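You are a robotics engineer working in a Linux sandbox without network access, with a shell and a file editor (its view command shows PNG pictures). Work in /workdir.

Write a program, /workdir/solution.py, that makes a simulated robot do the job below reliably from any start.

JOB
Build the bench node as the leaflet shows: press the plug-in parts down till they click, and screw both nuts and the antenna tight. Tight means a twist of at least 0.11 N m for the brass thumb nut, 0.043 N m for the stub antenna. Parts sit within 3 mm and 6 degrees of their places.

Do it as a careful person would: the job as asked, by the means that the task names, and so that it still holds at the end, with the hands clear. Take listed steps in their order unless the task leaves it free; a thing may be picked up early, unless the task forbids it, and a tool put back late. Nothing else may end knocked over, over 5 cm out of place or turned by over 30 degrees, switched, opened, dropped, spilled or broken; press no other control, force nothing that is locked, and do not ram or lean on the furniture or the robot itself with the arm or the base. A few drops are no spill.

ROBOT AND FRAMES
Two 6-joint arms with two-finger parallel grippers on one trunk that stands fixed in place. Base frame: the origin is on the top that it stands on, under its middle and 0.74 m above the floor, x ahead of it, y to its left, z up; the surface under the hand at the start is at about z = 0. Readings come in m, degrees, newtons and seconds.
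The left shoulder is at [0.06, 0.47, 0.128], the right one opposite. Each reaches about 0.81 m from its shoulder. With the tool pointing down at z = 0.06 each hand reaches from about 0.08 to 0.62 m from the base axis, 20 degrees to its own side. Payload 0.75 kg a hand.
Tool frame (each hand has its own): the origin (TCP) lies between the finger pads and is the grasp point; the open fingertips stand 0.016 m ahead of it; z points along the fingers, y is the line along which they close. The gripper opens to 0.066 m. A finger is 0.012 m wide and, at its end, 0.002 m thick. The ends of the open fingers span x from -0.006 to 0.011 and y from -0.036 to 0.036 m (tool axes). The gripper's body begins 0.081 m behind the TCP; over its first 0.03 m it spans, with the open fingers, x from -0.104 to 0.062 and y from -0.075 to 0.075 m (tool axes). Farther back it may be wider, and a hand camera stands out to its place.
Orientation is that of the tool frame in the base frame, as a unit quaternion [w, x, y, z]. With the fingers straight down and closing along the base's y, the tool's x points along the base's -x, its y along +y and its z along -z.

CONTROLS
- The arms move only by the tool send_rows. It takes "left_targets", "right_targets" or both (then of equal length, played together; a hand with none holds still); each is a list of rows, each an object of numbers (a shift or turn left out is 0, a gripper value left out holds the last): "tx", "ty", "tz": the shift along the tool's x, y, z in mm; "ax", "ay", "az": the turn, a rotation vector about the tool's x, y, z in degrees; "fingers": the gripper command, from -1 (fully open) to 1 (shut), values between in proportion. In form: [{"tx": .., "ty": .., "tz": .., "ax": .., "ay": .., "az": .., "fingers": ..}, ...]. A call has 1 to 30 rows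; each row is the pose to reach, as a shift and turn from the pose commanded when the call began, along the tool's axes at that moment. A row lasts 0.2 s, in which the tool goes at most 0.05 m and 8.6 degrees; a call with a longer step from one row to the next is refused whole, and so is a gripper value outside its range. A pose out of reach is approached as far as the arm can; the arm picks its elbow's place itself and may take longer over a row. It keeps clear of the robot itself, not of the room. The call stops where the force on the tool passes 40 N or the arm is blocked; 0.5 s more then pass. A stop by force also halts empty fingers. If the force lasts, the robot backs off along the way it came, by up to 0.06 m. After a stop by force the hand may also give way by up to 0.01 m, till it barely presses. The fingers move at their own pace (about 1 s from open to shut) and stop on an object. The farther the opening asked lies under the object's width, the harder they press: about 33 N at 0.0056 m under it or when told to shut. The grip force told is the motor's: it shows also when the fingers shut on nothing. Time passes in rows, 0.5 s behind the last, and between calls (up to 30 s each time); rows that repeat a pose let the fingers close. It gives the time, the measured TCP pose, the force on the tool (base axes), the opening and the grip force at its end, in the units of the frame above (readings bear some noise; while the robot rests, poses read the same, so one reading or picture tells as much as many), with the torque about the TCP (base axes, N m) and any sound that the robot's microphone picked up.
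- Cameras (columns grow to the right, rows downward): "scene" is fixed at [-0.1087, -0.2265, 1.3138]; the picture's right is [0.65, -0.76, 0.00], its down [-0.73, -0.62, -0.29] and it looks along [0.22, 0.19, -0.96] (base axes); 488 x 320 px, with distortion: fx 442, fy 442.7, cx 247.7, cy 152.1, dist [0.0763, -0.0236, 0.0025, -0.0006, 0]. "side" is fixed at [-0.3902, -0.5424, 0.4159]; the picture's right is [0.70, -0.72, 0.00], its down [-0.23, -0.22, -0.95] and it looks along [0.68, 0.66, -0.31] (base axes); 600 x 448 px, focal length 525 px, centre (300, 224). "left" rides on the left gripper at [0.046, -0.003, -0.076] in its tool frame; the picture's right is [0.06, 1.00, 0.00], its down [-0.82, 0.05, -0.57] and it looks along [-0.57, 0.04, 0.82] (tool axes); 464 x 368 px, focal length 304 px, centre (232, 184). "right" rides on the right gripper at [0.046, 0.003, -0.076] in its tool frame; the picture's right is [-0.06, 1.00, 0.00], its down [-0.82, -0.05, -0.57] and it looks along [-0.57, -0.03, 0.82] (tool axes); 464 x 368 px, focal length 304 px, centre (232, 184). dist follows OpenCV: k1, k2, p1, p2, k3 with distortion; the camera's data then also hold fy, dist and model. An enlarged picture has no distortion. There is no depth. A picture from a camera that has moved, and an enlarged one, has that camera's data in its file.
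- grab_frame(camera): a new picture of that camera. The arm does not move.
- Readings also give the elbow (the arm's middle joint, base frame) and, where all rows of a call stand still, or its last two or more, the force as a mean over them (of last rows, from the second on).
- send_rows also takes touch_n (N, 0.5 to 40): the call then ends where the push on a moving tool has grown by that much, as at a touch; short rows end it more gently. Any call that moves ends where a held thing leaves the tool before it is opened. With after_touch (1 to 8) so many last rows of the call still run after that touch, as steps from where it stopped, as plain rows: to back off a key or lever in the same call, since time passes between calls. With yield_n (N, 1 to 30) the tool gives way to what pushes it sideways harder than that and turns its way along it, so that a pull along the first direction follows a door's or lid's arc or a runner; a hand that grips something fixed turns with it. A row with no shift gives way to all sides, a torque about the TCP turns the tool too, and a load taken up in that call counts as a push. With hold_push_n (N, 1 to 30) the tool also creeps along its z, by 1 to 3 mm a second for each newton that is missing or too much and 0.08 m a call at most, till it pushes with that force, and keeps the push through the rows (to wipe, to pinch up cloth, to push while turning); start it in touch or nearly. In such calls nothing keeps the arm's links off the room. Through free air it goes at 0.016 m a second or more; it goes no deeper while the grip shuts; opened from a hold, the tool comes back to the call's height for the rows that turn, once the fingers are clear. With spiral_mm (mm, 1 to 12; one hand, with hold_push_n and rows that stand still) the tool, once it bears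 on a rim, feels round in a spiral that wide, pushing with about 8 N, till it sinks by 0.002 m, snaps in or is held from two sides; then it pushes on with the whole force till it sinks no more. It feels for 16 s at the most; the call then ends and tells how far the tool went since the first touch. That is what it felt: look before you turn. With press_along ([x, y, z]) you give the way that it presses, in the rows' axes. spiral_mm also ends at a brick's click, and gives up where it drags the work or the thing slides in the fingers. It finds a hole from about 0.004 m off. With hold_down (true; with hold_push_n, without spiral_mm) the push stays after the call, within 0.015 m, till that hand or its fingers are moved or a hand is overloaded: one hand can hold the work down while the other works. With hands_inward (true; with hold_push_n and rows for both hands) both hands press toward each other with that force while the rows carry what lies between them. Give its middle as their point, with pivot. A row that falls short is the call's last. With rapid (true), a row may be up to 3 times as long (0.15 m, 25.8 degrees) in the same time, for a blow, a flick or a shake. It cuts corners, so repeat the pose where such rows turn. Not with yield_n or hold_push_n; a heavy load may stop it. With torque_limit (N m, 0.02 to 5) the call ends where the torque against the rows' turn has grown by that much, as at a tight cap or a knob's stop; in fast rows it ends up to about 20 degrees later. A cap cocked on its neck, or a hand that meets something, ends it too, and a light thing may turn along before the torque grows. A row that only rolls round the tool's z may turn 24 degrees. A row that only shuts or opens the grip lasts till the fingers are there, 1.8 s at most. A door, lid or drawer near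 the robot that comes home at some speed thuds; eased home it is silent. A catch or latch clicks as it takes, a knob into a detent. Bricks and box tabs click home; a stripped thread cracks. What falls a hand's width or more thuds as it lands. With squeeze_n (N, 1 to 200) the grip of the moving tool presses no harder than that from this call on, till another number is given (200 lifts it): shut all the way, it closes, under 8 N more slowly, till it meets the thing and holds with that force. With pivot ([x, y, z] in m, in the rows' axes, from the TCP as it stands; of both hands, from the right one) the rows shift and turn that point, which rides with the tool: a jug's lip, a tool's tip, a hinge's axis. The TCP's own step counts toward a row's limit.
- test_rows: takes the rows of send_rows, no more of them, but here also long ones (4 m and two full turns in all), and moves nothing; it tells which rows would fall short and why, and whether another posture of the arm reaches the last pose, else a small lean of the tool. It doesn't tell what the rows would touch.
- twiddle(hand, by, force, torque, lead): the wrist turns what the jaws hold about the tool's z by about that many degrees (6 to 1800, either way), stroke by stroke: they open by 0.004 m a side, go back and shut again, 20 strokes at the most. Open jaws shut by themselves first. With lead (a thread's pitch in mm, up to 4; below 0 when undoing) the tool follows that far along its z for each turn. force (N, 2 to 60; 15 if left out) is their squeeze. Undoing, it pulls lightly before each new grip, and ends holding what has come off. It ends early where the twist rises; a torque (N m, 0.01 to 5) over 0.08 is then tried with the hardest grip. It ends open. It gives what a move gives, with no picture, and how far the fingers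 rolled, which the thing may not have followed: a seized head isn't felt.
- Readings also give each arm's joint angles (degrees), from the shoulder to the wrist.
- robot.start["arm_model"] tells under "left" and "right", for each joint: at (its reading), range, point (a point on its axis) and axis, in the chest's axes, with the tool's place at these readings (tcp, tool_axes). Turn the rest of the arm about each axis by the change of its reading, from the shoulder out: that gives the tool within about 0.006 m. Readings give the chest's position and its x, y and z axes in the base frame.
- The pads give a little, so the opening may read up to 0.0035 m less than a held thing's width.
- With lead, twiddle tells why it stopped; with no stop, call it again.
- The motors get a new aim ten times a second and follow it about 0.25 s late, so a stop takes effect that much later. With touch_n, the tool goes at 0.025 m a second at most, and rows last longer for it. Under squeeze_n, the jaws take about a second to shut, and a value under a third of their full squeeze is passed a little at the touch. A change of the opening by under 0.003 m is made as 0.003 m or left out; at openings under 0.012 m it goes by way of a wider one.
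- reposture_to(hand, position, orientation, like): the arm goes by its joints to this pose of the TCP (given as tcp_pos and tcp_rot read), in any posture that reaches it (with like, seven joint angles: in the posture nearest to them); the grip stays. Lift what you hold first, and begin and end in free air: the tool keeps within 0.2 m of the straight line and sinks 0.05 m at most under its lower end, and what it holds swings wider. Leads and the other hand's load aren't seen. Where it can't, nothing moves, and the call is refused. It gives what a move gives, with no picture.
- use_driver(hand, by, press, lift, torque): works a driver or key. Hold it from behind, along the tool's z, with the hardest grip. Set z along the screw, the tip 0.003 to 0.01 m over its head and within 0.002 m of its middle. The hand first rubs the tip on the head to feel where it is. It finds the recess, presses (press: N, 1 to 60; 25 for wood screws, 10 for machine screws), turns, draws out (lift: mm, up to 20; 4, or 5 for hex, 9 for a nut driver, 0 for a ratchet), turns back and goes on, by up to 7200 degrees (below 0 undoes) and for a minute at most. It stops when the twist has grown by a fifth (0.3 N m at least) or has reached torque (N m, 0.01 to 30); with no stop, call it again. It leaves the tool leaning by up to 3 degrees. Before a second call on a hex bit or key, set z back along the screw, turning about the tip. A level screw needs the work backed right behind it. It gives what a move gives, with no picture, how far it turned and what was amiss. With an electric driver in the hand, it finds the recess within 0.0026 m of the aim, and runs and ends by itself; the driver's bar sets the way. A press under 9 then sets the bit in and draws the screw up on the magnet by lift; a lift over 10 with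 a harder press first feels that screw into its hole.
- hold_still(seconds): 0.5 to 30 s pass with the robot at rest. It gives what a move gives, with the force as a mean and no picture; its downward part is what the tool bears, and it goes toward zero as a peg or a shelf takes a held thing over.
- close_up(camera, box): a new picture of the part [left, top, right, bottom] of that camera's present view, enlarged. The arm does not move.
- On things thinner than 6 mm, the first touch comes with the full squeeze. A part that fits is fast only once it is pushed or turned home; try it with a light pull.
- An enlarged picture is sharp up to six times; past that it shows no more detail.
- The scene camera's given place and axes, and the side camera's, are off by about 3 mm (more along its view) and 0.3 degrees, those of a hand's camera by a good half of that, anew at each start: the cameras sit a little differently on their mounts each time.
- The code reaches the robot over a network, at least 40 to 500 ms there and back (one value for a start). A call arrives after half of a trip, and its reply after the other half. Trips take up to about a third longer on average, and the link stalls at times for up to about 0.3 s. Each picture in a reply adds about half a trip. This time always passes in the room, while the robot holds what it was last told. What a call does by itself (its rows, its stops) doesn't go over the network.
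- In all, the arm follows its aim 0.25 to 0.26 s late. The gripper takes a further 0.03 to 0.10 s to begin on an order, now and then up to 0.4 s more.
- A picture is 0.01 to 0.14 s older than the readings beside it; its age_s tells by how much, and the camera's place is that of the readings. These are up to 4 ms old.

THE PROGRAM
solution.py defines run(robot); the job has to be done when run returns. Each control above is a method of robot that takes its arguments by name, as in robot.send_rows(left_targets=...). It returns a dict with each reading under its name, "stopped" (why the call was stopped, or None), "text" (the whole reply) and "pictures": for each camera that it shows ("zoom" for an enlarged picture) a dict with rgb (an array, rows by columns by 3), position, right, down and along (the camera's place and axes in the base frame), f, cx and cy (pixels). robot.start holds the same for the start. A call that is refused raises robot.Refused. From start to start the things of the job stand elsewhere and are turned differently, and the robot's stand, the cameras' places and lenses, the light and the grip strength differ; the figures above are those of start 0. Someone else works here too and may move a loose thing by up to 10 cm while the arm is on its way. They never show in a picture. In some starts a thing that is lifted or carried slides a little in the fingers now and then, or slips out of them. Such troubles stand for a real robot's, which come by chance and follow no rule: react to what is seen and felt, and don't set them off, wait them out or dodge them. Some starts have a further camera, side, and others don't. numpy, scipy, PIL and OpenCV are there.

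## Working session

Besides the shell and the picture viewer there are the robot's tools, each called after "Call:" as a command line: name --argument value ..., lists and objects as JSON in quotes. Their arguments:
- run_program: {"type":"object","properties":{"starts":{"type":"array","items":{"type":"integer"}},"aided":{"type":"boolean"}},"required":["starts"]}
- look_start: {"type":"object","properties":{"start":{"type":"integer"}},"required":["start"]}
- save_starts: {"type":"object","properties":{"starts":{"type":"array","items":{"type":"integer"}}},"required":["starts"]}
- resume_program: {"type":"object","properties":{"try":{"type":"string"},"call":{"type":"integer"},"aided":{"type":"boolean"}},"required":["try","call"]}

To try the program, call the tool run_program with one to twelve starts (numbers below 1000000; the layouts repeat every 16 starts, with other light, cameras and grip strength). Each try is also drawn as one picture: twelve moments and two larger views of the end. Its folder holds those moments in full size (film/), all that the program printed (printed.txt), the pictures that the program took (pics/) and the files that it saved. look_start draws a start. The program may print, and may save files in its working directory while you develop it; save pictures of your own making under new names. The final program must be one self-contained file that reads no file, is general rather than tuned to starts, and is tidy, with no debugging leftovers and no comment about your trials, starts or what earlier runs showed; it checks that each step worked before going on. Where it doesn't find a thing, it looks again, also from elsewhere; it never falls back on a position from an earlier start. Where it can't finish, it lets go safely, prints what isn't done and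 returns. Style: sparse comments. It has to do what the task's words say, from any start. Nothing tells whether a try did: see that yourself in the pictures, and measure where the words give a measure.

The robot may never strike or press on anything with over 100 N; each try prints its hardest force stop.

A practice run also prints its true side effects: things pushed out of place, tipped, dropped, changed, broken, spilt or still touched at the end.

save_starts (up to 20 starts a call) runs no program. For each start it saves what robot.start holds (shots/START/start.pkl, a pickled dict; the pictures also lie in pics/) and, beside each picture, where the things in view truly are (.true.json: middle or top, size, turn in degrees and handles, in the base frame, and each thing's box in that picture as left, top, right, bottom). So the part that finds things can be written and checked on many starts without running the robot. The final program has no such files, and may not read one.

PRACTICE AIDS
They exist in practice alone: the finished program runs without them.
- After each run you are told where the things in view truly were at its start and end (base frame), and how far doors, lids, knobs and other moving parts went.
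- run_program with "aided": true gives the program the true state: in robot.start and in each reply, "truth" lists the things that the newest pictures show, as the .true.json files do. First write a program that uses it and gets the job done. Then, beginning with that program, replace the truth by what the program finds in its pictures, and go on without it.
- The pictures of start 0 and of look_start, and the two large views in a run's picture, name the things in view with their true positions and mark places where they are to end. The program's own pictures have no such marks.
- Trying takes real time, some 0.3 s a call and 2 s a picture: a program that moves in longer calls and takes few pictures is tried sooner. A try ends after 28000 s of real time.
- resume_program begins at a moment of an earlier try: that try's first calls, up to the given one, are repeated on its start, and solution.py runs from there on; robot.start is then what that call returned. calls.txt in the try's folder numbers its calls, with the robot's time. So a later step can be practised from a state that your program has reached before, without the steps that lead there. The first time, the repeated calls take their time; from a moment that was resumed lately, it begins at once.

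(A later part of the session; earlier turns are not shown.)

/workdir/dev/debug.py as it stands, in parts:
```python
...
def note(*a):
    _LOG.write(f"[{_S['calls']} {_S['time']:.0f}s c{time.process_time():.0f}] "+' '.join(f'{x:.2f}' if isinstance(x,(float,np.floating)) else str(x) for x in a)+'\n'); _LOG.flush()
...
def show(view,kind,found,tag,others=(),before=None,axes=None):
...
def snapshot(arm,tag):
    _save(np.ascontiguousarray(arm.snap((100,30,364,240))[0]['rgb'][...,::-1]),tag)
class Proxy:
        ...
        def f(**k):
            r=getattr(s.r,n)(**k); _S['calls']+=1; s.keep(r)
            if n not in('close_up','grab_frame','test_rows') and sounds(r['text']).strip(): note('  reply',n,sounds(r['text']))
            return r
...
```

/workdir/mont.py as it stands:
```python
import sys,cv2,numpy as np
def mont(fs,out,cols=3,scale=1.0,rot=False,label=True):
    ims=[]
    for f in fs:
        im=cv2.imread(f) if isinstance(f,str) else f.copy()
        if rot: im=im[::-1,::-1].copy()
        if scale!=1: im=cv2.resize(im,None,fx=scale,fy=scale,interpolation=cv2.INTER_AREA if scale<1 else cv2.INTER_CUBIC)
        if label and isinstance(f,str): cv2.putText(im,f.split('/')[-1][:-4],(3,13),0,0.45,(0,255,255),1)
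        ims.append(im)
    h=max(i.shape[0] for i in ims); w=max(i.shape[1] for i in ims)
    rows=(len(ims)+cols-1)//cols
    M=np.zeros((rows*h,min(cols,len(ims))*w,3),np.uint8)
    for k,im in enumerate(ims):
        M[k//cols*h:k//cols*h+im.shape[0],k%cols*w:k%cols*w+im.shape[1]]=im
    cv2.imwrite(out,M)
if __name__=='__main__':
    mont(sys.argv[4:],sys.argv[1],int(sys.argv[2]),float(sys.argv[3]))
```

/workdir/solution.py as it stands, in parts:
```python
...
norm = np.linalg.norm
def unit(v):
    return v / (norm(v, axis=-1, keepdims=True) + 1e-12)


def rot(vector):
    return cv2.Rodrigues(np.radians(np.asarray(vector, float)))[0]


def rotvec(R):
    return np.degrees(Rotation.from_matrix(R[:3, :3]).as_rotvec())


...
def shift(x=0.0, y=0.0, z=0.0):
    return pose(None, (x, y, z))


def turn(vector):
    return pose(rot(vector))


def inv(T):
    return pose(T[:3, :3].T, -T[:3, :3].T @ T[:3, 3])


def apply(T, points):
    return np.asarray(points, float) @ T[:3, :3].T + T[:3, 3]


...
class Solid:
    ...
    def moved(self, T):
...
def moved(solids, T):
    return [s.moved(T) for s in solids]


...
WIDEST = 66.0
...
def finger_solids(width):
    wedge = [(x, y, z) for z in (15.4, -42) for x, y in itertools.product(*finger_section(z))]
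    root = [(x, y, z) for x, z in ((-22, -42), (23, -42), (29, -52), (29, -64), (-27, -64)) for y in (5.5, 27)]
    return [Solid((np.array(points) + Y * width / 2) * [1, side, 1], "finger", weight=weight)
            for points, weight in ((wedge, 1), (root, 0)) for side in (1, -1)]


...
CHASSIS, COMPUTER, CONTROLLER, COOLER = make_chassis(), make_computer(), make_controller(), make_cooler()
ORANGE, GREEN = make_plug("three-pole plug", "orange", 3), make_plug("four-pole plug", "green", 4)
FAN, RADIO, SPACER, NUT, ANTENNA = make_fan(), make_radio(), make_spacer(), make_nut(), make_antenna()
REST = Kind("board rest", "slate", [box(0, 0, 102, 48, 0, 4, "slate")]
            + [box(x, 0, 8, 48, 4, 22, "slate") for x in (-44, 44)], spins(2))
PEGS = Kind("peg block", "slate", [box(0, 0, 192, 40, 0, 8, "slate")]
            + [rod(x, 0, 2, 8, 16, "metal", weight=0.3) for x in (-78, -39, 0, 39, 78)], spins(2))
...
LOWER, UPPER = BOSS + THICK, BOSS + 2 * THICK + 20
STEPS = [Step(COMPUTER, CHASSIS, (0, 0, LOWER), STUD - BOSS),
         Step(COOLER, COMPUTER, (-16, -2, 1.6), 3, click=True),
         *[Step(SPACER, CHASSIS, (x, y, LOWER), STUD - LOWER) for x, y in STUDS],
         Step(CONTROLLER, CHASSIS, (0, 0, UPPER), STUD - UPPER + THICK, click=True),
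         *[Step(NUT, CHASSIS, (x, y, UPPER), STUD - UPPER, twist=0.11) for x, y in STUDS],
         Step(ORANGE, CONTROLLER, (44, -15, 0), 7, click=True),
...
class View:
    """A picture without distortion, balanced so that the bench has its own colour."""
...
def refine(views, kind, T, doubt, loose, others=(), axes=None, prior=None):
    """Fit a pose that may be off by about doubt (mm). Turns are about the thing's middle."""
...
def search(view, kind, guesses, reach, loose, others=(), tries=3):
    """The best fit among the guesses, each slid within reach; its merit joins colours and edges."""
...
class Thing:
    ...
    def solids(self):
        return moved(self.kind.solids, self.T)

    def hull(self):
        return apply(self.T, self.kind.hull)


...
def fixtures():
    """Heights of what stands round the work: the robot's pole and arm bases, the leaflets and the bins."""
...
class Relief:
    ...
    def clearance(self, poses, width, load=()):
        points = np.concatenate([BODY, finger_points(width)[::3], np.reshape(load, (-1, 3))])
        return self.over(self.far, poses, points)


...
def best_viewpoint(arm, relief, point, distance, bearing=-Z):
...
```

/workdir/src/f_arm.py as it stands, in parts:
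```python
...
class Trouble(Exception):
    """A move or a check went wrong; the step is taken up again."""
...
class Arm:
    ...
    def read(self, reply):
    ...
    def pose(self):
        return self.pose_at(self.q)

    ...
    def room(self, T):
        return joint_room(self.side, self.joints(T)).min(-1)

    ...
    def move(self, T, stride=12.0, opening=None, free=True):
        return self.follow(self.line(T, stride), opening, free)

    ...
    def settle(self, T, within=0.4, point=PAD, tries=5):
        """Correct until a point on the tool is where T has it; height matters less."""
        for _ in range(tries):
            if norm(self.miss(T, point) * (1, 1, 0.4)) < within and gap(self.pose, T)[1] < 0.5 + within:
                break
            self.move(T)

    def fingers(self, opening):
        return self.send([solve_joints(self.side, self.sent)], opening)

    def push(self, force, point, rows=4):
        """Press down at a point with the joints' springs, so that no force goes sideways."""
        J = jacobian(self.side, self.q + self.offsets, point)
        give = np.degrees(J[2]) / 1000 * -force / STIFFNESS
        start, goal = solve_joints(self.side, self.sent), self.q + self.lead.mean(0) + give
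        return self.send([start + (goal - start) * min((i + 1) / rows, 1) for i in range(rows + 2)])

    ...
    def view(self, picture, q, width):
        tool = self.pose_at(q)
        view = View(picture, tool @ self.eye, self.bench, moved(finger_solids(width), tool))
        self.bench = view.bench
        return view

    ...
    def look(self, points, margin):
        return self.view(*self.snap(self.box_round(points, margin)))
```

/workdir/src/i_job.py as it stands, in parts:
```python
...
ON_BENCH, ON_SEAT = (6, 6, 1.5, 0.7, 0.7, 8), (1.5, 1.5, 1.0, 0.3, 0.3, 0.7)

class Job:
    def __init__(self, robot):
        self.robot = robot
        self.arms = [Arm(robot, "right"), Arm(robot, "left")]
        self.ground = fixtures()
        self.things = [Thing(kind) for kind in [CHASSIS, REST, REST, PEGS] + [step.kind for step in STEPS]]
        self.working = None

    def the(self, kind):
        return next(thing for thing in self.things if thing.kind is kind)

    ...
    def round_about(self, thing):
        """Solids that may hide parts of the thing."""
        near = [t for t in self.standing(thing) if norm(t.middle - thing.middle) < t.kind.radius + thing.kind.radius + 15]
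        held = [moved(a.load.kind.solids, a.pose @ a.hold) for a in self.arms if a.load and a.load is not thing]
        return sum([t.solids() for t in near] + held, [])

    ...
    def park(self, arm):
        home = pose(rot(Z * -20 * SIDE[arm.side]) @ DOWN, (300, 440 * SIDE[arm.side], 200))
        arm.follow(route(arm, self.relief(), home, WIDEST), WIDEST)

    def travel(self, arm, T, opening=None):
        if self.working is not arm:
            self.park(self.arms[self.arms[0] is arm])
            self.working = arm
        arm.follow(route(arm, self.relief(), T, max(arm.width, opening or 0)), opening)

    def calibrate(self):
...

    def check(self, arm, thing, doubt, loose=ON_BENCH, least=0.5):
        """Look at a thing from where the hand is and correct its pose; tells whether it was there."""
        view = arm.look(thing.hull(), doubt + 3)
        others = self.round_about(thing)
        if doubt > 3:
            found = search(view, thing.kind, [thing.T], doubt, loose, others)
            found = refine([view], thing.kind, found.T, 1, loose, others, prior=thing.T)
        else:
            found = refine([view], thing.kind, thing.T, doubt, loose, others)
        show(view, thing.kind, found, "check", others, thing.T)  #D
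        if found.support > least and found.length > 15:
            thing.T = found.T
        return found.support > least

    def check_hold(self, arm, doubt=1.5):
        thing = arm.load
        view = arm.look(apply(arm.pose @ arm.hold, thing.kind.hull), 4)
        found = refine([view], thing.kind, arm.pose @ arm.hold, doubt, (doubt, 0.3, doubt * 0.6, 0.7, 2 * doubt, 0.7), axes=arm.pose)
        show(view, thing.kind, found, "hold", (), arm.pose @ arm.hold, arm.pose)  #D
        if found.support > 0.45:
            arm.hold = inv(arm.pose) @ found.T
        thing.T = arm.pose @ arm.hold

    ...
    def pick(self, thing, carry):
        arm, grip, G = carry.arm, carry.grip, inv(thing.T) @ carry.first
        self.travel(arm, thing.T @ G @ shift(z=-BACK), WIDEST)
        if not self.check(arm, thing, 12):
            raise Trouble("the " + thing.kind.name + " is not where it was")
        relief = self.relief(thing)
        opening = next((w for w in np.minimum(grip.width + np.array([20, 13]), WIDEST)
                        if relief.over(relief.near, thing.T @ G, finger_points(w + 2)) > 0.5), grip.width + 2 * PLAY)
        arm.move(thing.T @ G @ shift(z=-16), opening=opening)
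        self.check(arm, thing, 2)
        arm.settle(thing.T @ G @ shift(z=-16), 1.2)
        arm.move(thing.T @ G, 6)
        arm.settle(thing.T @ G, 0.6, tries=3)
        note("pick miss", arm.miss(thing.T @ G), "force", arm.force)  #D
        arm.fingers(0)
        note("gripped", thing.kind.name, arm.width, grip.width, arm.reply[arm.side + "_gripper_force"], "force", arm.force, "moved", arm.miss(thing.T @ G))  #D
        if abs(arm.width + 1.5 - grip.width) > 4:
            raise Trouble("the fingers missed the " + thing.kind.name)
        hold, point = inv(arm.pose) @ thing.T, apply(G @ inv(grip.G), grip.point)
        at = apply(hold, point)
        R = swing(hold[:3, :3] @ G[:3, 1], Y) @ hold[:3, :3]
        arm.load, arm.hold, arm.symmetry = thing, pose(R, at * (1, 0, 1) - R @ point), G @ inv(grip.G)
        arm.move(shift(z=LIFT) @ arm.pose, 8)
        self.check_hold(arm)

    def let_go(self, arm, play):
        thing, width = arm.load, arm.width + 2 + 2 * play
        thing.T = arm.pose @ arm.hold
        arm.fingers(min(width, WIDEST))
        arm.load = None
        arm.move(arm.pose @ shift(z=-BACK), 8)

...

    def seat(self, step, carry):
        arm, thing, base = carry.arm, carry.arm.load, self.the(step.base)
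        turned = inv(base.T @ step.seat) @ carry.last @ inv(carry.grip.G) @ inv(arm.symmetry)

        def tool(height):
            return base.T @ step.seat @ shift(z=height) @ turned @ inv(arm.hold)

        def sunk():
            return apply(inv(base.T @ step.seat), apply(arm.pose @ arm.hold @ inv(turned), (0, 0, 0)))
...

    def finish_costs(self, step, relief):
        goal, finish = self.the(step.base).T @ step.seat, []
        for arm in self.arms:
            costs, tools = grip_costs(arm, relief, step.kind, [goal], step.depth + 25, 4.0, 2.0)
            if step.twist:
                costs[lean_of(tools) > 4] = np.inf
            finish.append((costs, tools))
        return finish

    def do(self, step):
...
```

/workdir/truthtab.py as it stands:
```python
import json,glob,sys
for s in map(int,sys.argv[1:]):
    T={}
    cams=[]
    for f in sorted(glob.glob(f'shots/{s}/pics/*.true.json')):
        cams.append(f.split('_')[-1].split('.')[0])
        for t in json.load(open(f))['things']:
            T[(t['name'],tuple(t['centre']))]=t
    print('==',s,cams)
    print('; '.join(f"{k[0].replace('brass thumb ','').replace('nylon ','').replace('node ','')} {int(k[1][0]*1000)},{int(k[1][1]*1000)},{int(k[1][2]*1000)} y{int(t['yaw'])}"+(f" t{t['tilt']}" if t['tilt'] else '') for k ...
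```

View /workdir/start0/pics/000_scene.png

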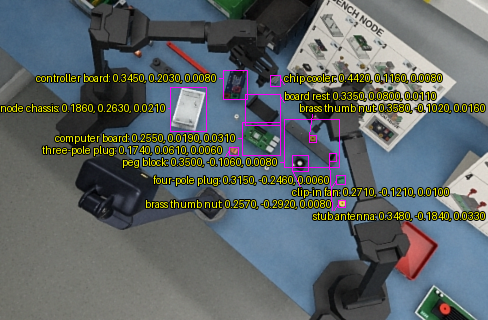

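```bash
cd /workdir && cut -c1-260 runs/010_start1/log.txt | tail -60; cd runs/010_start1/dbg; python3 /workdir/mont.py /tmp/m.png 4 1.0 013* 014* 015* 016* 017* 018* 019* 020* 021* 022* 024* 025*
```

```text
[7 12s c1] #1 cal computer board sup 0.78 len 1204
[7 12s c1] cal right [ 0.   -0.2  -0.09  2.81  1.04  0.45] [226.61  63.62  23.6 ] [0.]
[9 17s c1] #2 cal computer board sup 0.80 len 1191
[9 17s c1] cal right [-0.    0.35 -0.9   2.85  0.8   0.46] [228.09  67.87  23.6 ] [2.97 1.61]
[12 27s c1] #3 cal computer board sup 0.79 len 1121
[12 27s c1] cal right [-0.    0.47 -1.06  3.13  0.98  0.41] [225.67  68.32  23.6 ] [7.   0.66 7.98]
[14 31s c1] #4 cal computer board sup 0.77 len 1126
[14 31s c1] cal right [-0.    0.31 -0.86  2.97  0.91  0.66] [225.94  67.14  23.6 ] [9.77 1.35 8.35 2.07]
[16 34s c1] #5 cal computer board sup 0.83 len 1084
[16 34s c1] cal right [ 0.01  0.32 -0.91  2.9   0.99  0.73] [225.67  66.88  23.6 ] [13.7   1.84  7.78  0.98 14.67]
[19 47s c1] #6 cal computer board sup 0.79 len 1171
[19 47s c1] cal right [ 0.01  0.21 -0.75  2.77  0.85  0.85] [226.73  66.97  23.6 ] [10.31  4.31  9.55  1.94 17.39  4.61]
[22 57s c1] eye left 0.97 [-0.76  0.88 -1.74] [0.03 0.05 0.08]
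[23 57s c2] #7 cal computer board sup 0.74 len 1043
[23 57s c2] cal left [ 0.34  0.18  0.24 -0.42 -0.3  -0.73] [236.83  63.71  23.6 ] [10.32  4.39  9.55  1.93 17.4   4.55  0.04]
[26 68s c2] #8 cal computer board sup 0.79 len 1111
[26 68s c2] cal left [ 0.19  0.12  0.12  0.08 -0.53 -0.6 ] [239.24  62.69  23.6 ] [ 9.94  4.69  9.74  1.8  17.26  4.88  1.31  6.06]
[30 85s c2] #9 cal computer board sup 0.73 len 1177
[30 85s c2] cal left [ 0.11  0.14  0.07  0.21 -0.43 -0.61] [239.31  62.86  23.6 ] [10.25  4.42  9.59  1.92 17.4   4.58  2.26  6.39  0.59]
[32 88s c2] #10 cal computer board sup 0.74 len 1183
[32 88s c2] cal left [ 0.12  0.14  0.09  0.2  -0.45 -0.66] [239.29  62.84  23.6 ] [10.22  4.44  9.6   1.9  17.38  4.6   2.02  6.41  1.02  2.88]
[35 98s c2] #11 cal computer board sup 0.72 len 1275
[35 98s c2] cal left [ 0.11  0.14  0.09  0.21 -0.44 -0.63] [239.29  62.94  23.6 ] [10.42  4.31  9.53  1.98 17.46  4.45  2.01  6.62  0.81  3.13  2.26]
[37 102s c2] #12 cal computer board sup 0.73 len 1154
[37 102s c2] cal left [ 0.1   0.19  0.05  0.21 -0.43 -0.64] [239.43  62.85  23.6 ] [10.33  4.37  9.56  1.95 17.43  4.51  2.05  6.91  0.85  3.17  2.27  2.02]
[41 116s c2] #13 first chassis sup 0.80 len 691 d [ 3.24  0.93 -0.43] [ 0.23  0.08 -0.68]
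[44 124s c2] #14 first controller board sup 0.80 len 1243 d [1.37 1.04 0.13] [-0.07  0.52 -0.66]
[47 131s c3] #15 first three-pole plug sup 0.96 len 141 d [1.58 1.17 4.85] [ 0.11 -0.05  0.02]
[49 135s c3] #16 first four-pole plug sup 0.87 len 170 d [2.83 2.38 2.59] [-0.07  0.12  0.34]
[52 146s c3] #17 first fan sup 0.98 len 232 d [ 2.85  1.1  -1.28] [-0.02  0.2  -0.77]
[52 146s c3] ===== computer board
[52 146s c3] plan computer board right final True cost 0.02 0.00 lean 0.00 0.25 w 58
[55 158s c3] #18 check computer board sup 0.78 len 846 d [ 0.38 -0.54  0.29] [ 0.07  0.18 -0.03]
[57 160s c3] #19 check computer board sup 0.80 len 938 d [ 0.2   0.   -0.34] [-0.35  0.09 -0.07]
[61 166s c3] pick miss [ 0.12 -0.65  1.35] force [2.  5.4 1.2]
[62 167s c3] gripped computer board 56.90 58 29.40 force [2.9  7.62 5.28] moved [ 0.21 -0.69  1.83]
[64 169s c3] #20 hold computer board sup 0.77 len 913 d [ 0.13 -0.02  0.21] [-0.24  0.07 -0.2 ]
[66 175s c3] #21 check chassis sup 0.58 len 111 d [-4.61 -0.62  2.8 ] [0.43 0.59 0.52]
[67 175s c3] #22 hold computer board sup 0.78 len 918 d [-0.09  0.03  0.02] [ 0.08 -0.06  0.02]
[72 182s c3] #23 hold computer board sup 0.78 len 918 d [-0.   -0.01  0.  ] [ 0.   -0.    0.01]
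[78 189s c3] hover [-0.17 -0.17  0.91] [-0.1   0.03 -0.2 ] [ 2.9  5.6 -1.2]
[80 190s c3] down 31.00 [-0.55  0.48 32.02] [0.4 1.8 2.7] 
[81 191s c3] down 29.00 [-1.11 -0.19 30.47] [1.4 1.8 8.2] 
[82 193s c3] down 24.86 [-0.11 -0.51 30.23] [-0.3 -3.2  7.3] 
[83 194s c3] down 20.71 [ 1.49 -1.64 29.35] [ 0.5  0.1 12.7] 
[88 200s c3] #26 check computer board sup 0.24 len 842 d [ 0.23 -0.14  2.62] [-5.09  5.97  0.76]
[88 200s c3] ===== cooler
[88 200s c4] plan cooler right final False cost 0.46 1.88 lean 30.00 30.00 w 28
[90 203s c4] #27 check cooler sup 0.01 len 322 d [17.86 -2.11 -0.59] [-0.    0.01  0.42]
[90 203s c4] Traceback (most recent call last):
  File "solution.py", line 1393, in run
    note('=====',step.kind.name); job.do(step)
                                  ~~~~~~^^^^^^
  File "solution.py", line 1332, in do
    self.pick(thing, carry)
    ~~~~~~~~~^^^^^^^^^^^^^^
  File "solution.py", line 1216, in pick
    raise Trouble("the " + thing.kind.name + " is not where it was")
<run_path>.Trouble: the cooler is not where it was
```

View /tmp/m.png

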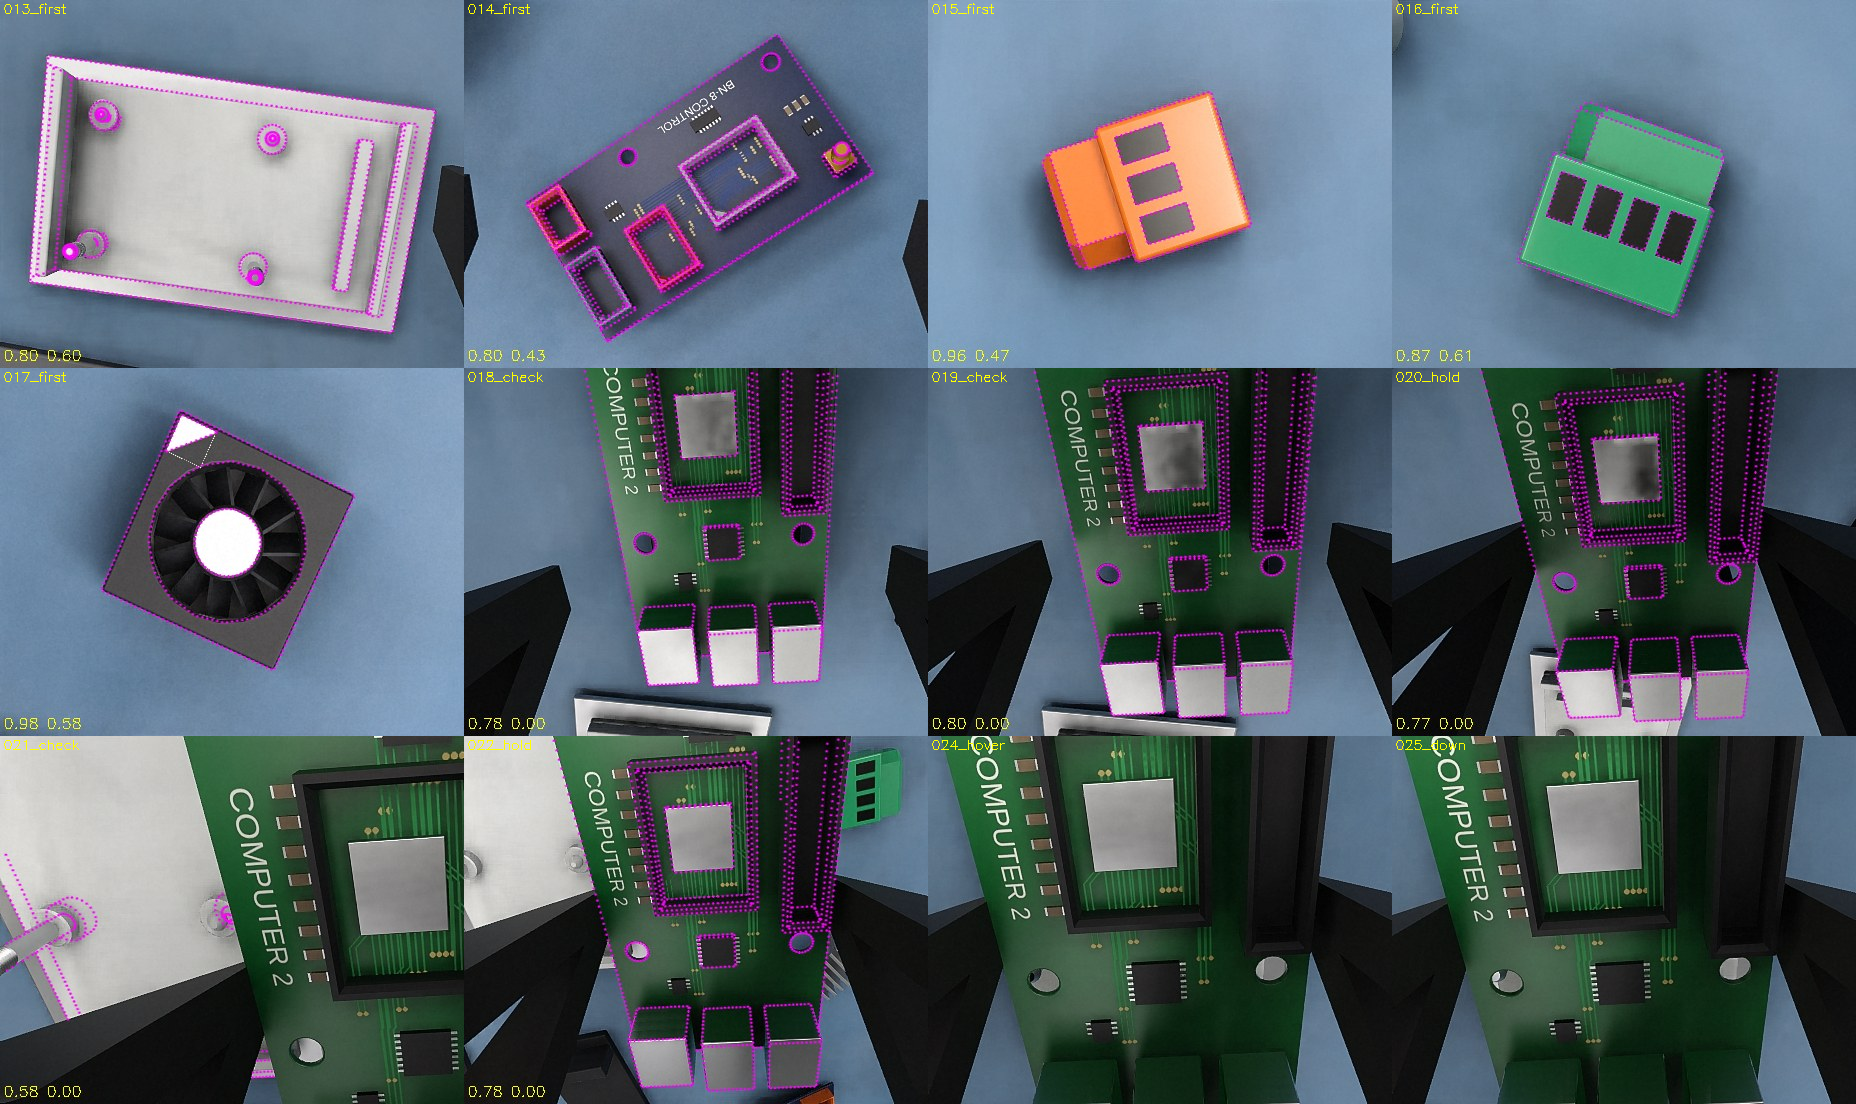

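```bash
cd /workdir && head -12 runs/010_start1/calls.txt | cut -c1-200; tail -3 runs/010_start1/calls.txt | cut -c1-200
python3 - <<'EOF'
import re
p='/workdir/src/i_job.py'
s=open(p).read()
a=s.index('    def check(self, arm, thing, doubt')
b=s.index('    def check_hold')
s=s[:a]+'''    def place(self, thing, T):
        """Set a thing's pose; the node moves as one."""
        D = T @ inv(thing.T)
        for other in [t for t in self.things if t.seated] if thing.seated else [thing]:
            other.T = D @ other.T

    def check(self, arm, thing, doubt, loose=ON_BENCH, least=0.5, earlier=()):
        """Look at a thing from where the hand is and correct its pose; tells whether it was there."""
        view = arm.look(thing.hull(), doubt + 3)
        others, T = self.round_about(thing), thing.T
        if doubt > 5:
            T, doubt = search(view, thing.kind, [T], doubt, loose, others).T, 1
        found = refine([*earlier, view], thing.kind, T, doubt, loose, others, prior=thing.T)
        for v in [*earlier, view]: show(v, thing.kind, found, "check", others, thing.T)  #D
        if found.support > least and found.length > 15:
            self.place(thing, found.T)
        return found.support > least

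'''+s[b:]
s=s.replace('''        held = [moved(a.load.kind.solids, a.pose @ a.hold) for a in self.arms if a.load and a.load is not thing]
        return sum([t.solids() for t in near] + held, [])''','''        return sum([t.solids() for t in near], [])''')
s=s.replace('''        view = arm.look(apply(arm.pose @ arm.hold, thing.kind.hull), 4)
''','''        view = arm.look(apply(arm.pose @ arm.hold, thing.kind.hull), 4)
        view.blockers = view.blockers[:4]
''')
s=s.replace('''        self.working = None
''','''        self.working = None
        self.the(CHASSIS).seated = True
''',1)
a=s.index('    def seat(self')
b=s.index('    def finish_costs')
s=s[:a]+'''    def sight_base(self, arm, base, T, point):
        """Look at the base past the thing in the hand, with the hand turned as at T."""
        big, views, relief = arm.load.kind.radius > 40, [], self.relief()
        load = apply(arm.hold, arm.load.kind.hull)
        for spot in ((-0.55, -0.4), (0.55, -0.4)) if big else ((0, -0.36),):
            ray = T[:3, :3] @ arm.eye[:3, :3] @ unit(np.r_[spot, 1.0])
            ways = np.array([pose(T[:3, :3], point - ray * distance - T[:3, :3] @ arm.eye[:3, 3])
                             for distance in ((210, 190, 240, 175, 280) if big else (135, 150, 125, 170, 190))])
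            ways = ways[(arm.room(ways) > 0) & (relief.clearance(ways, arm.width, load) > 4)]
            if len(ways):
                self.travel(arm, ways[0])
                views.append(arm.look(base.hull(), 7))
        note("sight_base views", len(views))  #D
        return self.check(arm, base, 4, (4, 4, 2, 0.5, 0.5, 2), earlier=views[:-1])

    def seat(self, step, carry):
        arm, thing, base = carry.arm, carry.arm.load, self.the(step.base)
        turned = inv(base.T @ step.seat) @ carry.last @ inv(carry.grip.G) @ inv(arm.symmetry)

        def tool(height):
            return base.T @ step.seat @ shift(z=height) @ turned @ inv(arm.hold)

        def sunk():
            return apply(inv(base.T @ step.seat), apply(arm.pose @ arm.hold @ inv(turned), (0, 0, 0)))

        big = thing.kind.radius > 40
        self.sight_base(arm, base, tool(0), apply(base.T @ step.seat, (0, 0, -LOWER if big else step.depth)))
        self.check_hold(arm)
        self.travel(arm, tool(step.depth + 22))
        foot = apply(arm.hold @ inv(turned), (-16, -22, 0) if big else (0, 0, 0))
        arm.move(tool(step.depth + 6), 6)
        arm.settle(tool(step.depth + 4), 0.8, foot)
        if not big:
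            self.check(arm, base, 1.5, ON_SEAT)
        self.check_hold(arm, 1)
        arm.move(tool(step.depth + 2))
        arm.settle(tool(step.depth + 1.5), 0.35, foot)
        note("hover", sunk() - Z * step.depth, rotvec(arm.pose @ inv(tool(0))), arm.force)  #D
        snapshot(arm, "hover")  #D
        heights = [step.depth - 1, step.depth - 3] + list(np.linspace(step.depth - 3, 0, int(step.depth / 5) + 2)[1:])
        for height in heights:
            text = arm.move(tool(height), 3, free=False)
            note("down", height, sunk(), arm.force)  #D
            if sunk()[2] > height + 2.5:
                break
        snapshot(arm, "down")  #D
        if step.click:
            for force in (6, 10, 14, 18, 22, 26, 30):
                text = arm.push(force, apply(arm.pose, foot))
                note("push", force, sunk(), arm.force)  #D
                if "click" in text:
                    break
            snapshot(arm, "pushed")  #D
            self.check_hold(arm, 1)  #D
            arm.push(0, apply(arm.pose, foot))
            note("push", 0, sunk(), arm.force)  #D
        if step.twist:
            for _ in range(4):
                arm.read(self.robot.twiddle(hand=arm.side, by=1500, torque=step.twist * 1.4, lead=1.0))
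                arm.sent = arm.told
                note("twiddle", sunk(), arm.force, arm.reply["stopped"], arm.q)  #D
                snapshot(arm, "twiddled")  #D
                if arm.reply["stopped"]:
                    break
        self.let_go(arm, 2)
        thing.T, thing.seated = base.T @ step.seat @ turned, True
        arm.fingers(WIDEST)
        self.check(arm, base, 2, (1.5, 1.5, 1, 0.3, 0.3, 1))
        v = arm.look(thing.hull(), 5); show(v, thing.kind, refine([v], thing.kind, thing.T, 2, (0.3, 0.3, 4, 1, 1, 2), self.round_about(thing)), "after", self.round_about(thing), thing.T)  #D

'''+s[b:]
s=s.replace('''        if not self.check(arm, thing, 12):
            raise Trouble("the " + thing.kind.name + " is not where it was")
''','''        if not self.check(arm, thing, 12):
            raise Lost(thing)
''')
s=s.replace('''            self.pick(thing, carry)
''','''            try:
                self.pick(thing, carry)
            except Lost:
                relocate(self, thing)
                continue
''')
s=s.replace('class Job:','''class Lost(Trouble):
    """A thing is not where it was."""


class Job:''')
open(p,'w').write(s)
p='/workdir/src/f_arm.py'
s=open(p).read()
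s=s.replace('''        view = View(picture, tool @ self.eye, self.bench, moved(finger_solids(width), tool))
''','''        load = moved(self.load.kind.solids, self.hold) if self.load else []
        view = View(picture, tool @ self.eye, self.bench, moved(finger_solids(width) + load, tool))
''')
open(p,'w').write(s)
EOF
cat >> dev/debug.py <<'EOF'
ALLKINDS=[k for k in list(globals().values()) if isinstance(k,Kind)]
class _P(pickle.Pickler):
    def persistent_id(s,o):
        if isinstance(o,Kind): return o.name
        if isinstance(o,Proxy): return 'robot'
        if isinstance(o,type) and o.__name__ in('Job','Arm','Thing'): return 'class '+o.__name__
def checkpoint(job,tag):
    job.robot.hold_still(seconds=0.5)
    g=job.ground; job.ground=None
    with open(f'state_{tag}.pkl','wb') as f: _P(f).dump((job,_S['calls']))
    job.ground=g; note('checkpoint',tag,'call',_S['calls'])
def restore(robot,path):
    px=Proxy(robot)
    class U(pickle.Unpickler):
        def persistent_load(s,i):
            return px if i=='robot' else globals()[i[6:]] if i.startswith('class ') else next(k for k in ALLKINDS if k.name==i)
    job,_S['calls']=U(open(path,'rb')).load(); job.ground=fixtures(); return job
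EOF
cat > dev/aided.py <<'EOF'
NAMES={'node chassis':CHASSIS,'computer board':COMPUTER,'controller board':CONTROLLER,'nylon spacer':SPACER,'chip cooler':COOLER,'brass thumb nut':NUT,'four-pole plug':GREEN,'three-pole plug':ORANGE,'radio module':RADIO,'clip-in fan':FAN,'stub antenna':ANTENNA,'board rest':REST,'peg block':PEGS}
def true_pose(k,t):
    R=rot(Z*t['yaw'])@(rot(X*t['tilt']) if k is CONTROLLER else rot(Y*-90) if t['tilt']>45 else np.eye(3))
    T=pose(R,np.array(t['centre'])*1000+0.5*Z-R@k.middle)
    if k is COMPUTER: T[2,3]=23.6
    return T
def from_truth(job):
    for t in _S['truth'].values():
        k=NAMES.get(t['name']); th=next((x for x in job.things if x.kind is k and x.T is None),None)
        if th is not None: th.T=true_pose(k,t)
    note('missing',[x.kind.name for x in job.things if x.T is None])
def first_look(job,th):
    arm=job.arms[int(th.T[1,3]>0)]; T,_=best_viewpoint(arm,job.relief(),th.middle,230); job.travel(arm,T,WIDEST); v=arm.look(th.hull(),10)
    c=shift(*th.middle); f=search(v,th.kind,[c@turn(Z*a)@inv(c)@th.T for a in range(0,360,10 if th.kind in(ORANGE,GREEN) else 90)],8,ON_BENCH)
    show(v,th.kind,f,'first',(),th.T); th.T=f.T
def relocate(job,th):
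    for a in job.arms: job.park(a)
    _S['truth']={}; job.robot.grab_frame(camera='scene')
    ts=[true_pose(th.kind,t) for t in _S['truth'].values() if NAMES.get(t['name']) is th.kind]
    th.T=min(ts,key=lambda T:min(100,norm(T[:3,3]-th.T[:3,3]))+T[2,3]); note('relocated',th.kind.name,th.T[:3,3]); first_look(job,th)
def run(robot):
    try:
        if RESUME: job=restore(robot,f'/workdir/runs/{RESUME[0]}/state_{RESUME[1]}.pkl'); first=int(RESUME[1])
        else:
            job=Job(Proxy(robot)); first=0
            for a in job.arms: job.park(a)
            job.robot.grab_frame(camera='scene')
            from_truth(job)
            job.calibrate()
            for th in job.things:
                if th.kind in(ORANGE,GREEN,CONTROLLER,FAN,CHASSIS): first_look(job,th)
        for n,step in list(enumerate(STEPS))[first:LAST]:
            checkpoint(job,n); note('=====',step.kind.name); job.do(step)
        checkpoint(job,LAST)
    except Exception: note(traceback.format_exc())
EOF
cat > build.py <<'EOF'
import glob,sys
src=''.join(open(f).read() for f in sorted(glob.glob('/workdir/src/*.py')))
if sys.argv[1:]==['final']:
    src=''.join(l for l in src.splitlines(True) if not l.rstrip().endswith('#D')).rstrip()+'\n'
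else:
    opts=dict(a.split('=') for a in sys.argv[1:] if '=' in a)
    src+=f"RESUME={opts['resume'].split(':') if 'resume' in opts else None}\nLAST={opts.get('last',12)}\n"
    src+=''.join(open(f'/workdir/dev/{n}.py').read()+'\n' for n in ['debug']+[a for a in sys.argv[1:] if '=' not in a])
open('/workdir/solution.py','w').write(src)
EOF
python3 build.py aided last=5 && cd /tmp && python3 - <<'EOF'
import runpy,pickle,io
g=runpy.run_path('/workdir/solution.py')
EOF
```

```text
1 2.3 s send_rows
2 6.6 s send_rows
3 6.8 s grab_frame
4 8.0 s send_rows
5 12.1 s send_rows
6 12.3 s close_up
7 12.6 s close_up
8 16.7 s send_rows
9 16.9 s close_up
10 23.8 s send_rows
11 26.9 s send_rows
12 27.0 s close_up
88 200.0 s close_up
89 203.1 s send_rows
90 203.3 s close_up
```

```bash
cd /workdir && python3 truthtab.py $(seq 0 15) | grep -v == | grep -o "chassis [^;]*\|controller board [^;]*" | paste - - | nl -v0
```

```text
     0	controller board 345,203,8 y-153 t21	chassis 186,263,21 y28
     1	controller board 110,99,8 y-74 t21	chassis 254,-97,21 y99
     2	controller board 440,207,8 y61 t21	chassis 254,-30,21 y-99
     3	controller board 131,5,8 y126 t21	chassis 162,-159,21 y-84
     4	controller board 438,95,8 y115 t21	chassis 222,-76,21 y-179
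     5	controller board 395,267,8 y-143 t21	chassis 221,-33,21 y-95
     6	controller board 412,86,8 y-105 t21	chassis 212,-133,21 y166
     7	controller board 364,61,16 y19 t18	chassis 183,-119,21 y-163
     8	controller board 359,206,8 y-161 t21	chassis 232,-89,21 y-94
     9	controller board 435,232,8 y-77 t21	chassis 259,-49,21 y-89
    10	controller board 452,18,8 y-99 t21	chassis 394,-318,21 y109
    11	controller board 462,-14,8 y55 t21	chassis 77,-200,21 y-100
    12	controller board 404,42,8 y143 t21	chassis 111,-254,21 y0
    13	controller board 411,131,8 y105 t21	chassis 124,-79,21 y-176
    14	controller board 285,245,8 y-174 t21	chassis 212,-87,21 y66
    15	controller board 361,206,8 y54 t21	chassis 151,-99,21 y176
```

Call:
run_program --starts '[1,5]' --aided true

```text
start 1: the program ran to its end; ended at 274 s after 142 calls; force stops 1, the hardest at 46 N; side effects: nd computer is still touched; nd cooler is still touched; picture: runs/011_start1/film.png
truly, at the start (base frame, m): node chassis middle [0.254, -0.097, 0.021], turned 99.0 degrees; computer board middle [0.237, 0.062, 0.031], turned -70.0 degrees; controller board middle [0.11, 0.099, 0.008], turned -74.0 degrees; nylon spacer middle [0.332, 0.217, 0.01], turned -58.0 degrees; nylon spacer middle [0.131, -0.164, 0.01], turned 33.0 degrees; chip cooler middle [0.121, -0.05, 0.008], turned 50.0 degrees; brass thumb nut middle [0.265, -0.236, 0.008], turned 30.0 degrees; brass thumb nut middle [0.174, -0.201, 0.008], turned 111.0 degrees; four-pole plug middle [0.129, -0.12, 0.006], turned -163.0 degrees; three-pole plug middle [0.465, -0.243, 0.006], turned 24.0 degrees; radio module middle [0.169, -0.404, 0.01], turned 99.0 degrees; clip-in fan middle [0.414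, 0.038, 0.01], turned -1.0 degrees; stub antenna middle [0.359, -0.26, 0.033], turned 96.0 degrees; board rest middle [0.235, 0.067, 0.011], turned -70.0 degrees; board rest middle [0.335, 0.08, 0.011], turned -90.0 degrees; peg block middle [0.351, -0.182, 0.008], turned -84.0 degrees
truly, at the end (base frame, m): node chassis middle [0.254, -0.097, 0.021], turned 99.0 degrees; computer board middle [0.253, -0.092, 0.036], turned 95.0 degrees; controller board middle [0.11, 0.099, 0.008], turned -74.0 degrees; nylon spacer middle [0.332, 0.217, 0.01], turned -58.0 degrees; nylon spacer middle [0.131, -0.164, 0.01], turned 33.0 degrees; chip cooler middle [0.258, -0.109, 0.051], turned 98.0 degrees; brass thumb nut middle [0.265, -0.236, 0.008], turned 30.0 degrees; brass thumb nut middle [0.174, -0.201, 0.008], turned 111.0 degrees; four-pole plug middle [0.129, -0.12, 0.006], turned -163.0 degrees; three-pole plug middle [0.465, -0.243, 0.006], turned 24.0 degrees; radio module middle [0.169, -0.404, 0.01], turned 99.0 degrees; clip-in fan middle [0.414, 0.038, 0.01], turned -1.0 degrees; stub antenna middle [0.359, -0.26, 0.033], turned 96.0 degrees; peg block middle [0.351, -0.182, 0.008], turned -84.0 degrees; board rest middle [0.235, 0.067, 0.011], turned -70.0 degrees; knurled nut middle [0.235, 0.444, 0.019], turned 90.0 degrees

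start 5: the program ran to its end; ended at 227 s after 130 calls; force stops 1, the hardest at 40 N; side effects: nd computer is still touched; nd cooler is still touched; picture: runs/011_start5/film.png
truly, at the start (base frame, m): node chassis middle [0.221, -0.033, 0.021], turned -95.0 degrees; computer board middle [0.246, 0.118, 0.031], turned -92.0 degrees; controller board middle [0.395, 0.267, 0.008], turned -143.0 degrees; nylon spacer middle [0.169, -0.284, 0.01], turned -69.0 degrees; nylon spacer middle [0.155, -0.186, 0.01], turned 134.0 degrees; chip cooler middle [0.285, 0.307, 0.008], turned -8.0 degrees; brass thumb nut middle [0.24, -0.216, 0.008], turned 167.0 degrees; brass thumb nut middle [0.364, -0.213, 0.008], turned -118.0 degrees; four-pole plug middle [0.103, -0.062, 0.006], turned -56.0 degrees; three-pole plug middle [0.415, -0.004, 0.006], turned -157.0 degrees; radio module middle [0.121, -0.149, 0.01], turned 87.0 degrees; clip-in fan middle [0.105, 0.022, 0.01], turned -176.0 degrees; stub antenna middle [0.354, -0.152, 0.033], turned 98.0 degrees; locking bar middle [0.315, 0.43, 0.006], turned -90.0 degrees; purple fuse carrier middle [0.331, 0.57, 0.013], turned -99.0 degrees; knurled nut middle [0.235, 0.446, 0.019], turned 90.0 degrees
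truly, at the end (base frame, m): node chassis middle [0.212, -0.056, 0.021], turned -98.0 degrees; computer board middle [0.22, -0.057, 0.035], turned -99.0 degrees; controller board middle [0.395, 0.267, 0.008], turned -143.0 degrees; nylon spacer middle [0.169, -0.284, 0.01], turned -69.0 degrees; nylon spacer middle [0.155, -0.186, 0.01], turned 134.0 degrees; chip cooler middle [0.231, -0.019, 0.037], turned 87.0 degrees; brass thumb nut middle [0.24, -0.216, 0.008], turned 167.0 degrees; brass thumb nut middle [0.364, -0.213, 0.008], turned -118.0 degrees; four-pole plug middle [0.103, -0.062, 0.006], turned -56.0 degrees; three-pole plug middle [0.415, -0.004, 0.006], turned -157.0 degrees; radio module middle [0.121, -0.149, 0.01], turned 87.0 degrees; clip-in fan middle [0.105, 0.022, 0.01], turned -176.0 degrees; stub antenna middle [0.354, -0.152, 0.033], turned 98.0 degrees; peg block middle [0.344, -0.074, 0.008], turned -82.0 degrees; board rest middle [0.246, 0.124, 0.011], turned -92.0 degrees; board rest middle [0.335, 0.13, 0.011], turned -90.0 degrees
```

```bash
cd /workdir && grep -A200 "===== computer" runs/011_start1/log.txt | cut -c1-200 | head -75; echo; grep -A200 "===== computer" runs/011_start5/log.txt | cut -c1-200 | head -26
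```

```text
[55 157s c3] ===== computer board
[55 157s c3] plan computer board right final True cost 0.02 0.00 lean 0.00 0.02 w 58
[58 169s c3] #18 check computer board sup 0.79 len 845 d [-0.09 -0.64 -0.27] [ 0.05  0.13 -0.04]
[60 171s c4] #19 check computer board sup 0.78 len 932 d [ 0.33 -0.17 -0.03] [-0.34  0.08 -0.03]
[65 177s c4] pick miss [-3.03  1.09  1.5 ] force [ 0.6  2.1 -0.8]
[66 179s c4] gripped computer board 57.20 58 30.20 force [ 0.32 -0.05 -0.28] moved [-3.07  0.83  0.85]
[68 181s c4] #20 hold computer board sup 0.75 len 939 d [ 0.42  0.05 -0.17] [0.22 0.04 0.14]
[72 189s c4] sight_base views 2
[73 189s c4] #21 check chassis sup 0.78 len 345 d [-1.69  1.45  2.9 ] [-0.12 -1.26 -0.3 ]
[73 189s c4] #22 check chassis sup 0.78 len 345 d [-1.69  1.45  2.9 ] [-0.12 -1.26 -0.3 ]
[74 189s c4] #23 hold computer board sup 0.76 len 941 d [-0.38  0.02  0.23] [0.06 1.97 0.03]
[82 199s c4] #24 hold computer board sup 0.76 len 942 d [-0.01  0.02  0.06] [ 0.12 -0.05 -0.01]
[88 206s c4] hover [-0.2   0.26  0.74] [-0.18  0.04  0.02] [-0.4 -1.8 -4.2]
[90 207s c4] down 31.00 [ 0.05 -0.25 31.47] [ 1.6  5.2 -1. ]
[91 209s c4] down 29.00 [-0.08 -0.22 30.98] [-1.2 -1.6  0.8]
[92 210s c4] down 24.86 [ 0.38 -1.19 30.09] [ 0.6 -1.3  6.2]
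[97 216s c4] #27 check chassis sup 0.80 len 309 d [ 0.58  1.01 -1.72] [-0.01  0.38  0.11]
[98 216s c4] #28 after computer board sup 0.31 len 807 d [ 0.39 -0.26  1.23] [-1.14  0.95 -1.44]
[99 217s c4] checkpoint 1 call 99
[99 217s c4] ===== cooler
[99 217s c4] plan cooler right final False cost 0.46 1.88 lean 30.00 30.00 w 28
[101 220s c4] #29 check cooler sup 0.73 len 321 d [ 3.65  4.37 -0.13] [ 0.33 -0.34 -0.2 ]
[103 222s c5] #30 check cooler sup 0.73 len 313 d [-0.45  0.61 -0.01] [ 0.09 -0.2  -0.14]
[108 229s c5] pick miss [-0.38 -0.17  0.42] force [ 0.3 -2.   2.9]
[109 230s c5] gripped cooler 27.00 28 30.20 force [ 0.28 -0.63  2.63] moved [-0.2  -0.35  0.95]
[111 232s c5] #31 hold cooler sup 0.79 len 321 d [ 2.02 -0.01 -0.38] [0.03 0.49 0.16]
[113 235s c5] #32 hold cooler sup 0.85 len 323 d [-0.21 -0.01  0.54] [ 0.23 -0.54 -0.12]
[116 240s c5] put 2 [ 0.96 -1.4  -3.12] [1.5 1.1 2.4]
[117 241s c5] put 0 [ 0.65 -0.82 -1.51] [1.8 0.8 1.6]
[118 242s c5] put -1.50 [ 0.84 -0.54 -0.3 ] [1.5 1.4 5.5]
[119 243s c5] put -3 [ 0.73 -0.77 -0.23] [ 0.9 -0.1  6.3]
[123 247s c5] #33 check cooler sup 0.77 len 303 d [-1.37  2.05  0.63] [ 0.38 -0.3   0.12]
[123 247s c5] plan cooler right final True cost 0.00 0.00 lean 0.49 0.89 w 28
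[125 254s c5] #34 check cooler sup 0.94 len 300 d [-0.22 -1.52 -0.44] [-1.2  -0.43 -0.09]
[127 256s c5] #35 check cooler sup 0.93 len 319 d [ 0.26 -0.36 -0.02] [-0.73 -0.47  0.03]
[132 262s c5] pick miss [ 1.02 -0.09  3.02] force [3.7 5.4 0.7]
[133 263s c5] gripped cooler 27.40 28 30.00 force [2.68 4.54 0.45] moved [ 1.23 -0.09  2.92]
[135 265s c5] #36 hold cooler sup 0.84 len 355 d [ 0.19 -0.07  0.03] [-0.04  0.29  0.15]
[137 269s c5] sight_base views 1
[138 269s c5] #37 check computer board sup 0.44 len 759 d [0.74 1.55 2.63] [-0.32 -0.13 -1.81]
[139 269s c5] #38 hold cooler sup 0.89 len 355 d [-0.09  0.01 -0.03] [ 0.05 -0.09  0.07]
[142 274s c5]   reply send_rows stopped in row 3 (right hand): the force on the tool passed its limit at 46 N (the readings are from after the stop); the commanded pose is now the measured one
[142 274s c5] Traceback (most recent call last):
  File "solution.py", line 1450, in run
    checkpoint(job,n); note('=====',step.kind.name); job.do(step)
                                                     ~~~~~~^^^^^^
  File "solution.py", line 1362, in do
    return self.seat(step, carry)
           ~~~~~~~~~^^^^^^^^^^^^^
  File "solution.py", line 1302, in seat
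    arm.settle(tool(step.depth + 4), 0.8, foot)
    ~~~~~~~~~~^^^^^^^^^^^^^^^^^^^^^^^^^^^^^^^^^
  File "solution.py", line 844, in settle
    self.move(T)
    ~~~~~~~~~^^^
  File "solution.py", line 834, in move
    return self.follow(self.line(T, stride), opening, free)
           ~~~~~~~~~~~^^^^^^^^^^^^^^^^^^^^^^^^^^^^^^^^^^^^^
  File "solution.py", line 817, in follow
    text = self.send(aims + aims[-1:], opening)
  File "solution.py", line 798, in send
    raise Trouble(self.reply["stopped"] or "a pose was out of reach")
<run_path>.Trouble: stopped in row 3 (right hand): the force on the tool passed its limit at 46 N (the readings are from after the stop); the commanded pose is now the measured one


[53 139s c3] ===== computer board
[53 139s c3] plan computer board left final True cost 0.38 0.40 lean 0.00 0.80 w 58
[55 143s c3] #18 check computer board sup 0.72 len 932 d [ 0.26  0.24 -1.98] [-2.06 -0.41  0.59]
[57 144s c3] #19 check computer board sup 0.67 len 904 d [-0.01 -0.26  0.08] [ 0.29  0.31 -0.08]
[62 150s c3] pick miss [-0.54 -0.34  0.94] force [ 0.3 -1.4  0.2]
[63 152s c3] gripped computer board 57.00 58 29.20 force [ 1.41 -2.61  2.78] moved [-0.44 -0.54  1.24]
[65 154s c3] #20 hold computer board sup 0.65 len 928 d [ 0.57 -0.08 -0.58] [0.02 0.95 0.56]
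[67 158s c4] sight_base views 1
[68 158s c4] #21 check chassis sup 0.73 len 134 d [-1.17  0.35 -1.54] [ 0.09 -0.41  0.75]
[69 158s c4] #22 hold computer board sup 0.81 len 981 d [ 0.22  0.22 -0.91] [0.19 1.17 0.17]
[77 166s c4] #23 hold computer board sup 0.82 len 995 d [-0.03  0.02  0.05] [0.17 0.03 0.03]
[83 173s c4] hover [-0.06 -0.21  2.62] [ 0.01  0.22 -0.11] [ 1.3 -3.8 -0.2]
[85 174s c4] down 31.00 [ 0.02  0.15 32.78] [ 1.6 -1.5  3.4]
[86 175s c4] down 29.00 [ 0.19  0.36 32.17] [-0.2  0.6  2.9]
[91 180s c4] #26 check chassis sup 0.85 len 318 d [ 0.82 -0.7  -0.98] [ 0.24  0.03 -0.8 ]
[92 180s c4] #27 after computer board sup 0.33 len 854 d [-0.08  0.45  1.19] [-0.28 -1.16 -1.19]
[93 181s c4] checkpoint 1 call 93
[93 181s c4] ===== cooler
[93 181s c4] plan cooler left final True cost 0.00 0.01 lean 0.00 0.34 w 28
[95 185s c4] #28 check cooler sup 0.89 len 294 d [ 2.42  0.05 -0.44] [-0.72 -0.03  0.55]
[97 186s c4] #29 check cooler sup 0.89 len 331 d [ 0.01 -0.09 -0.12] [-1.1  -0.36  0.19]
[100 190s c4] pick miss [-0.25  0.04 -0.81] force [-2.6  2.   0.1]
[101 191s c4] gripped cooler 26.90 28 29.00 force [-1.13  1.57  1.16] moved [-0.45  0.14 -0.81]
[103 193s c4] #30 hold cooler sup 0.85 len 347 d [ 0.58  0.11 -0.24] [ 0.28 -0.9  -0.07]
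[105 198s c4] sight_base views 1
[106 198s c4] #31 check computer board sup 0.21 len 655 d [ 0.85  0.45 -0.43] [-0.03 -0.05 -0.03]
```

```bash
cd /workdir/runs; python3 /workdir/mont.py /tmp/m.png 4 1.0 011_start1/dbg/{021,022,025,026,027,028}* 011_start5/dbg/{021,024,025,026,027,029}*
```

```text
(no output)
```

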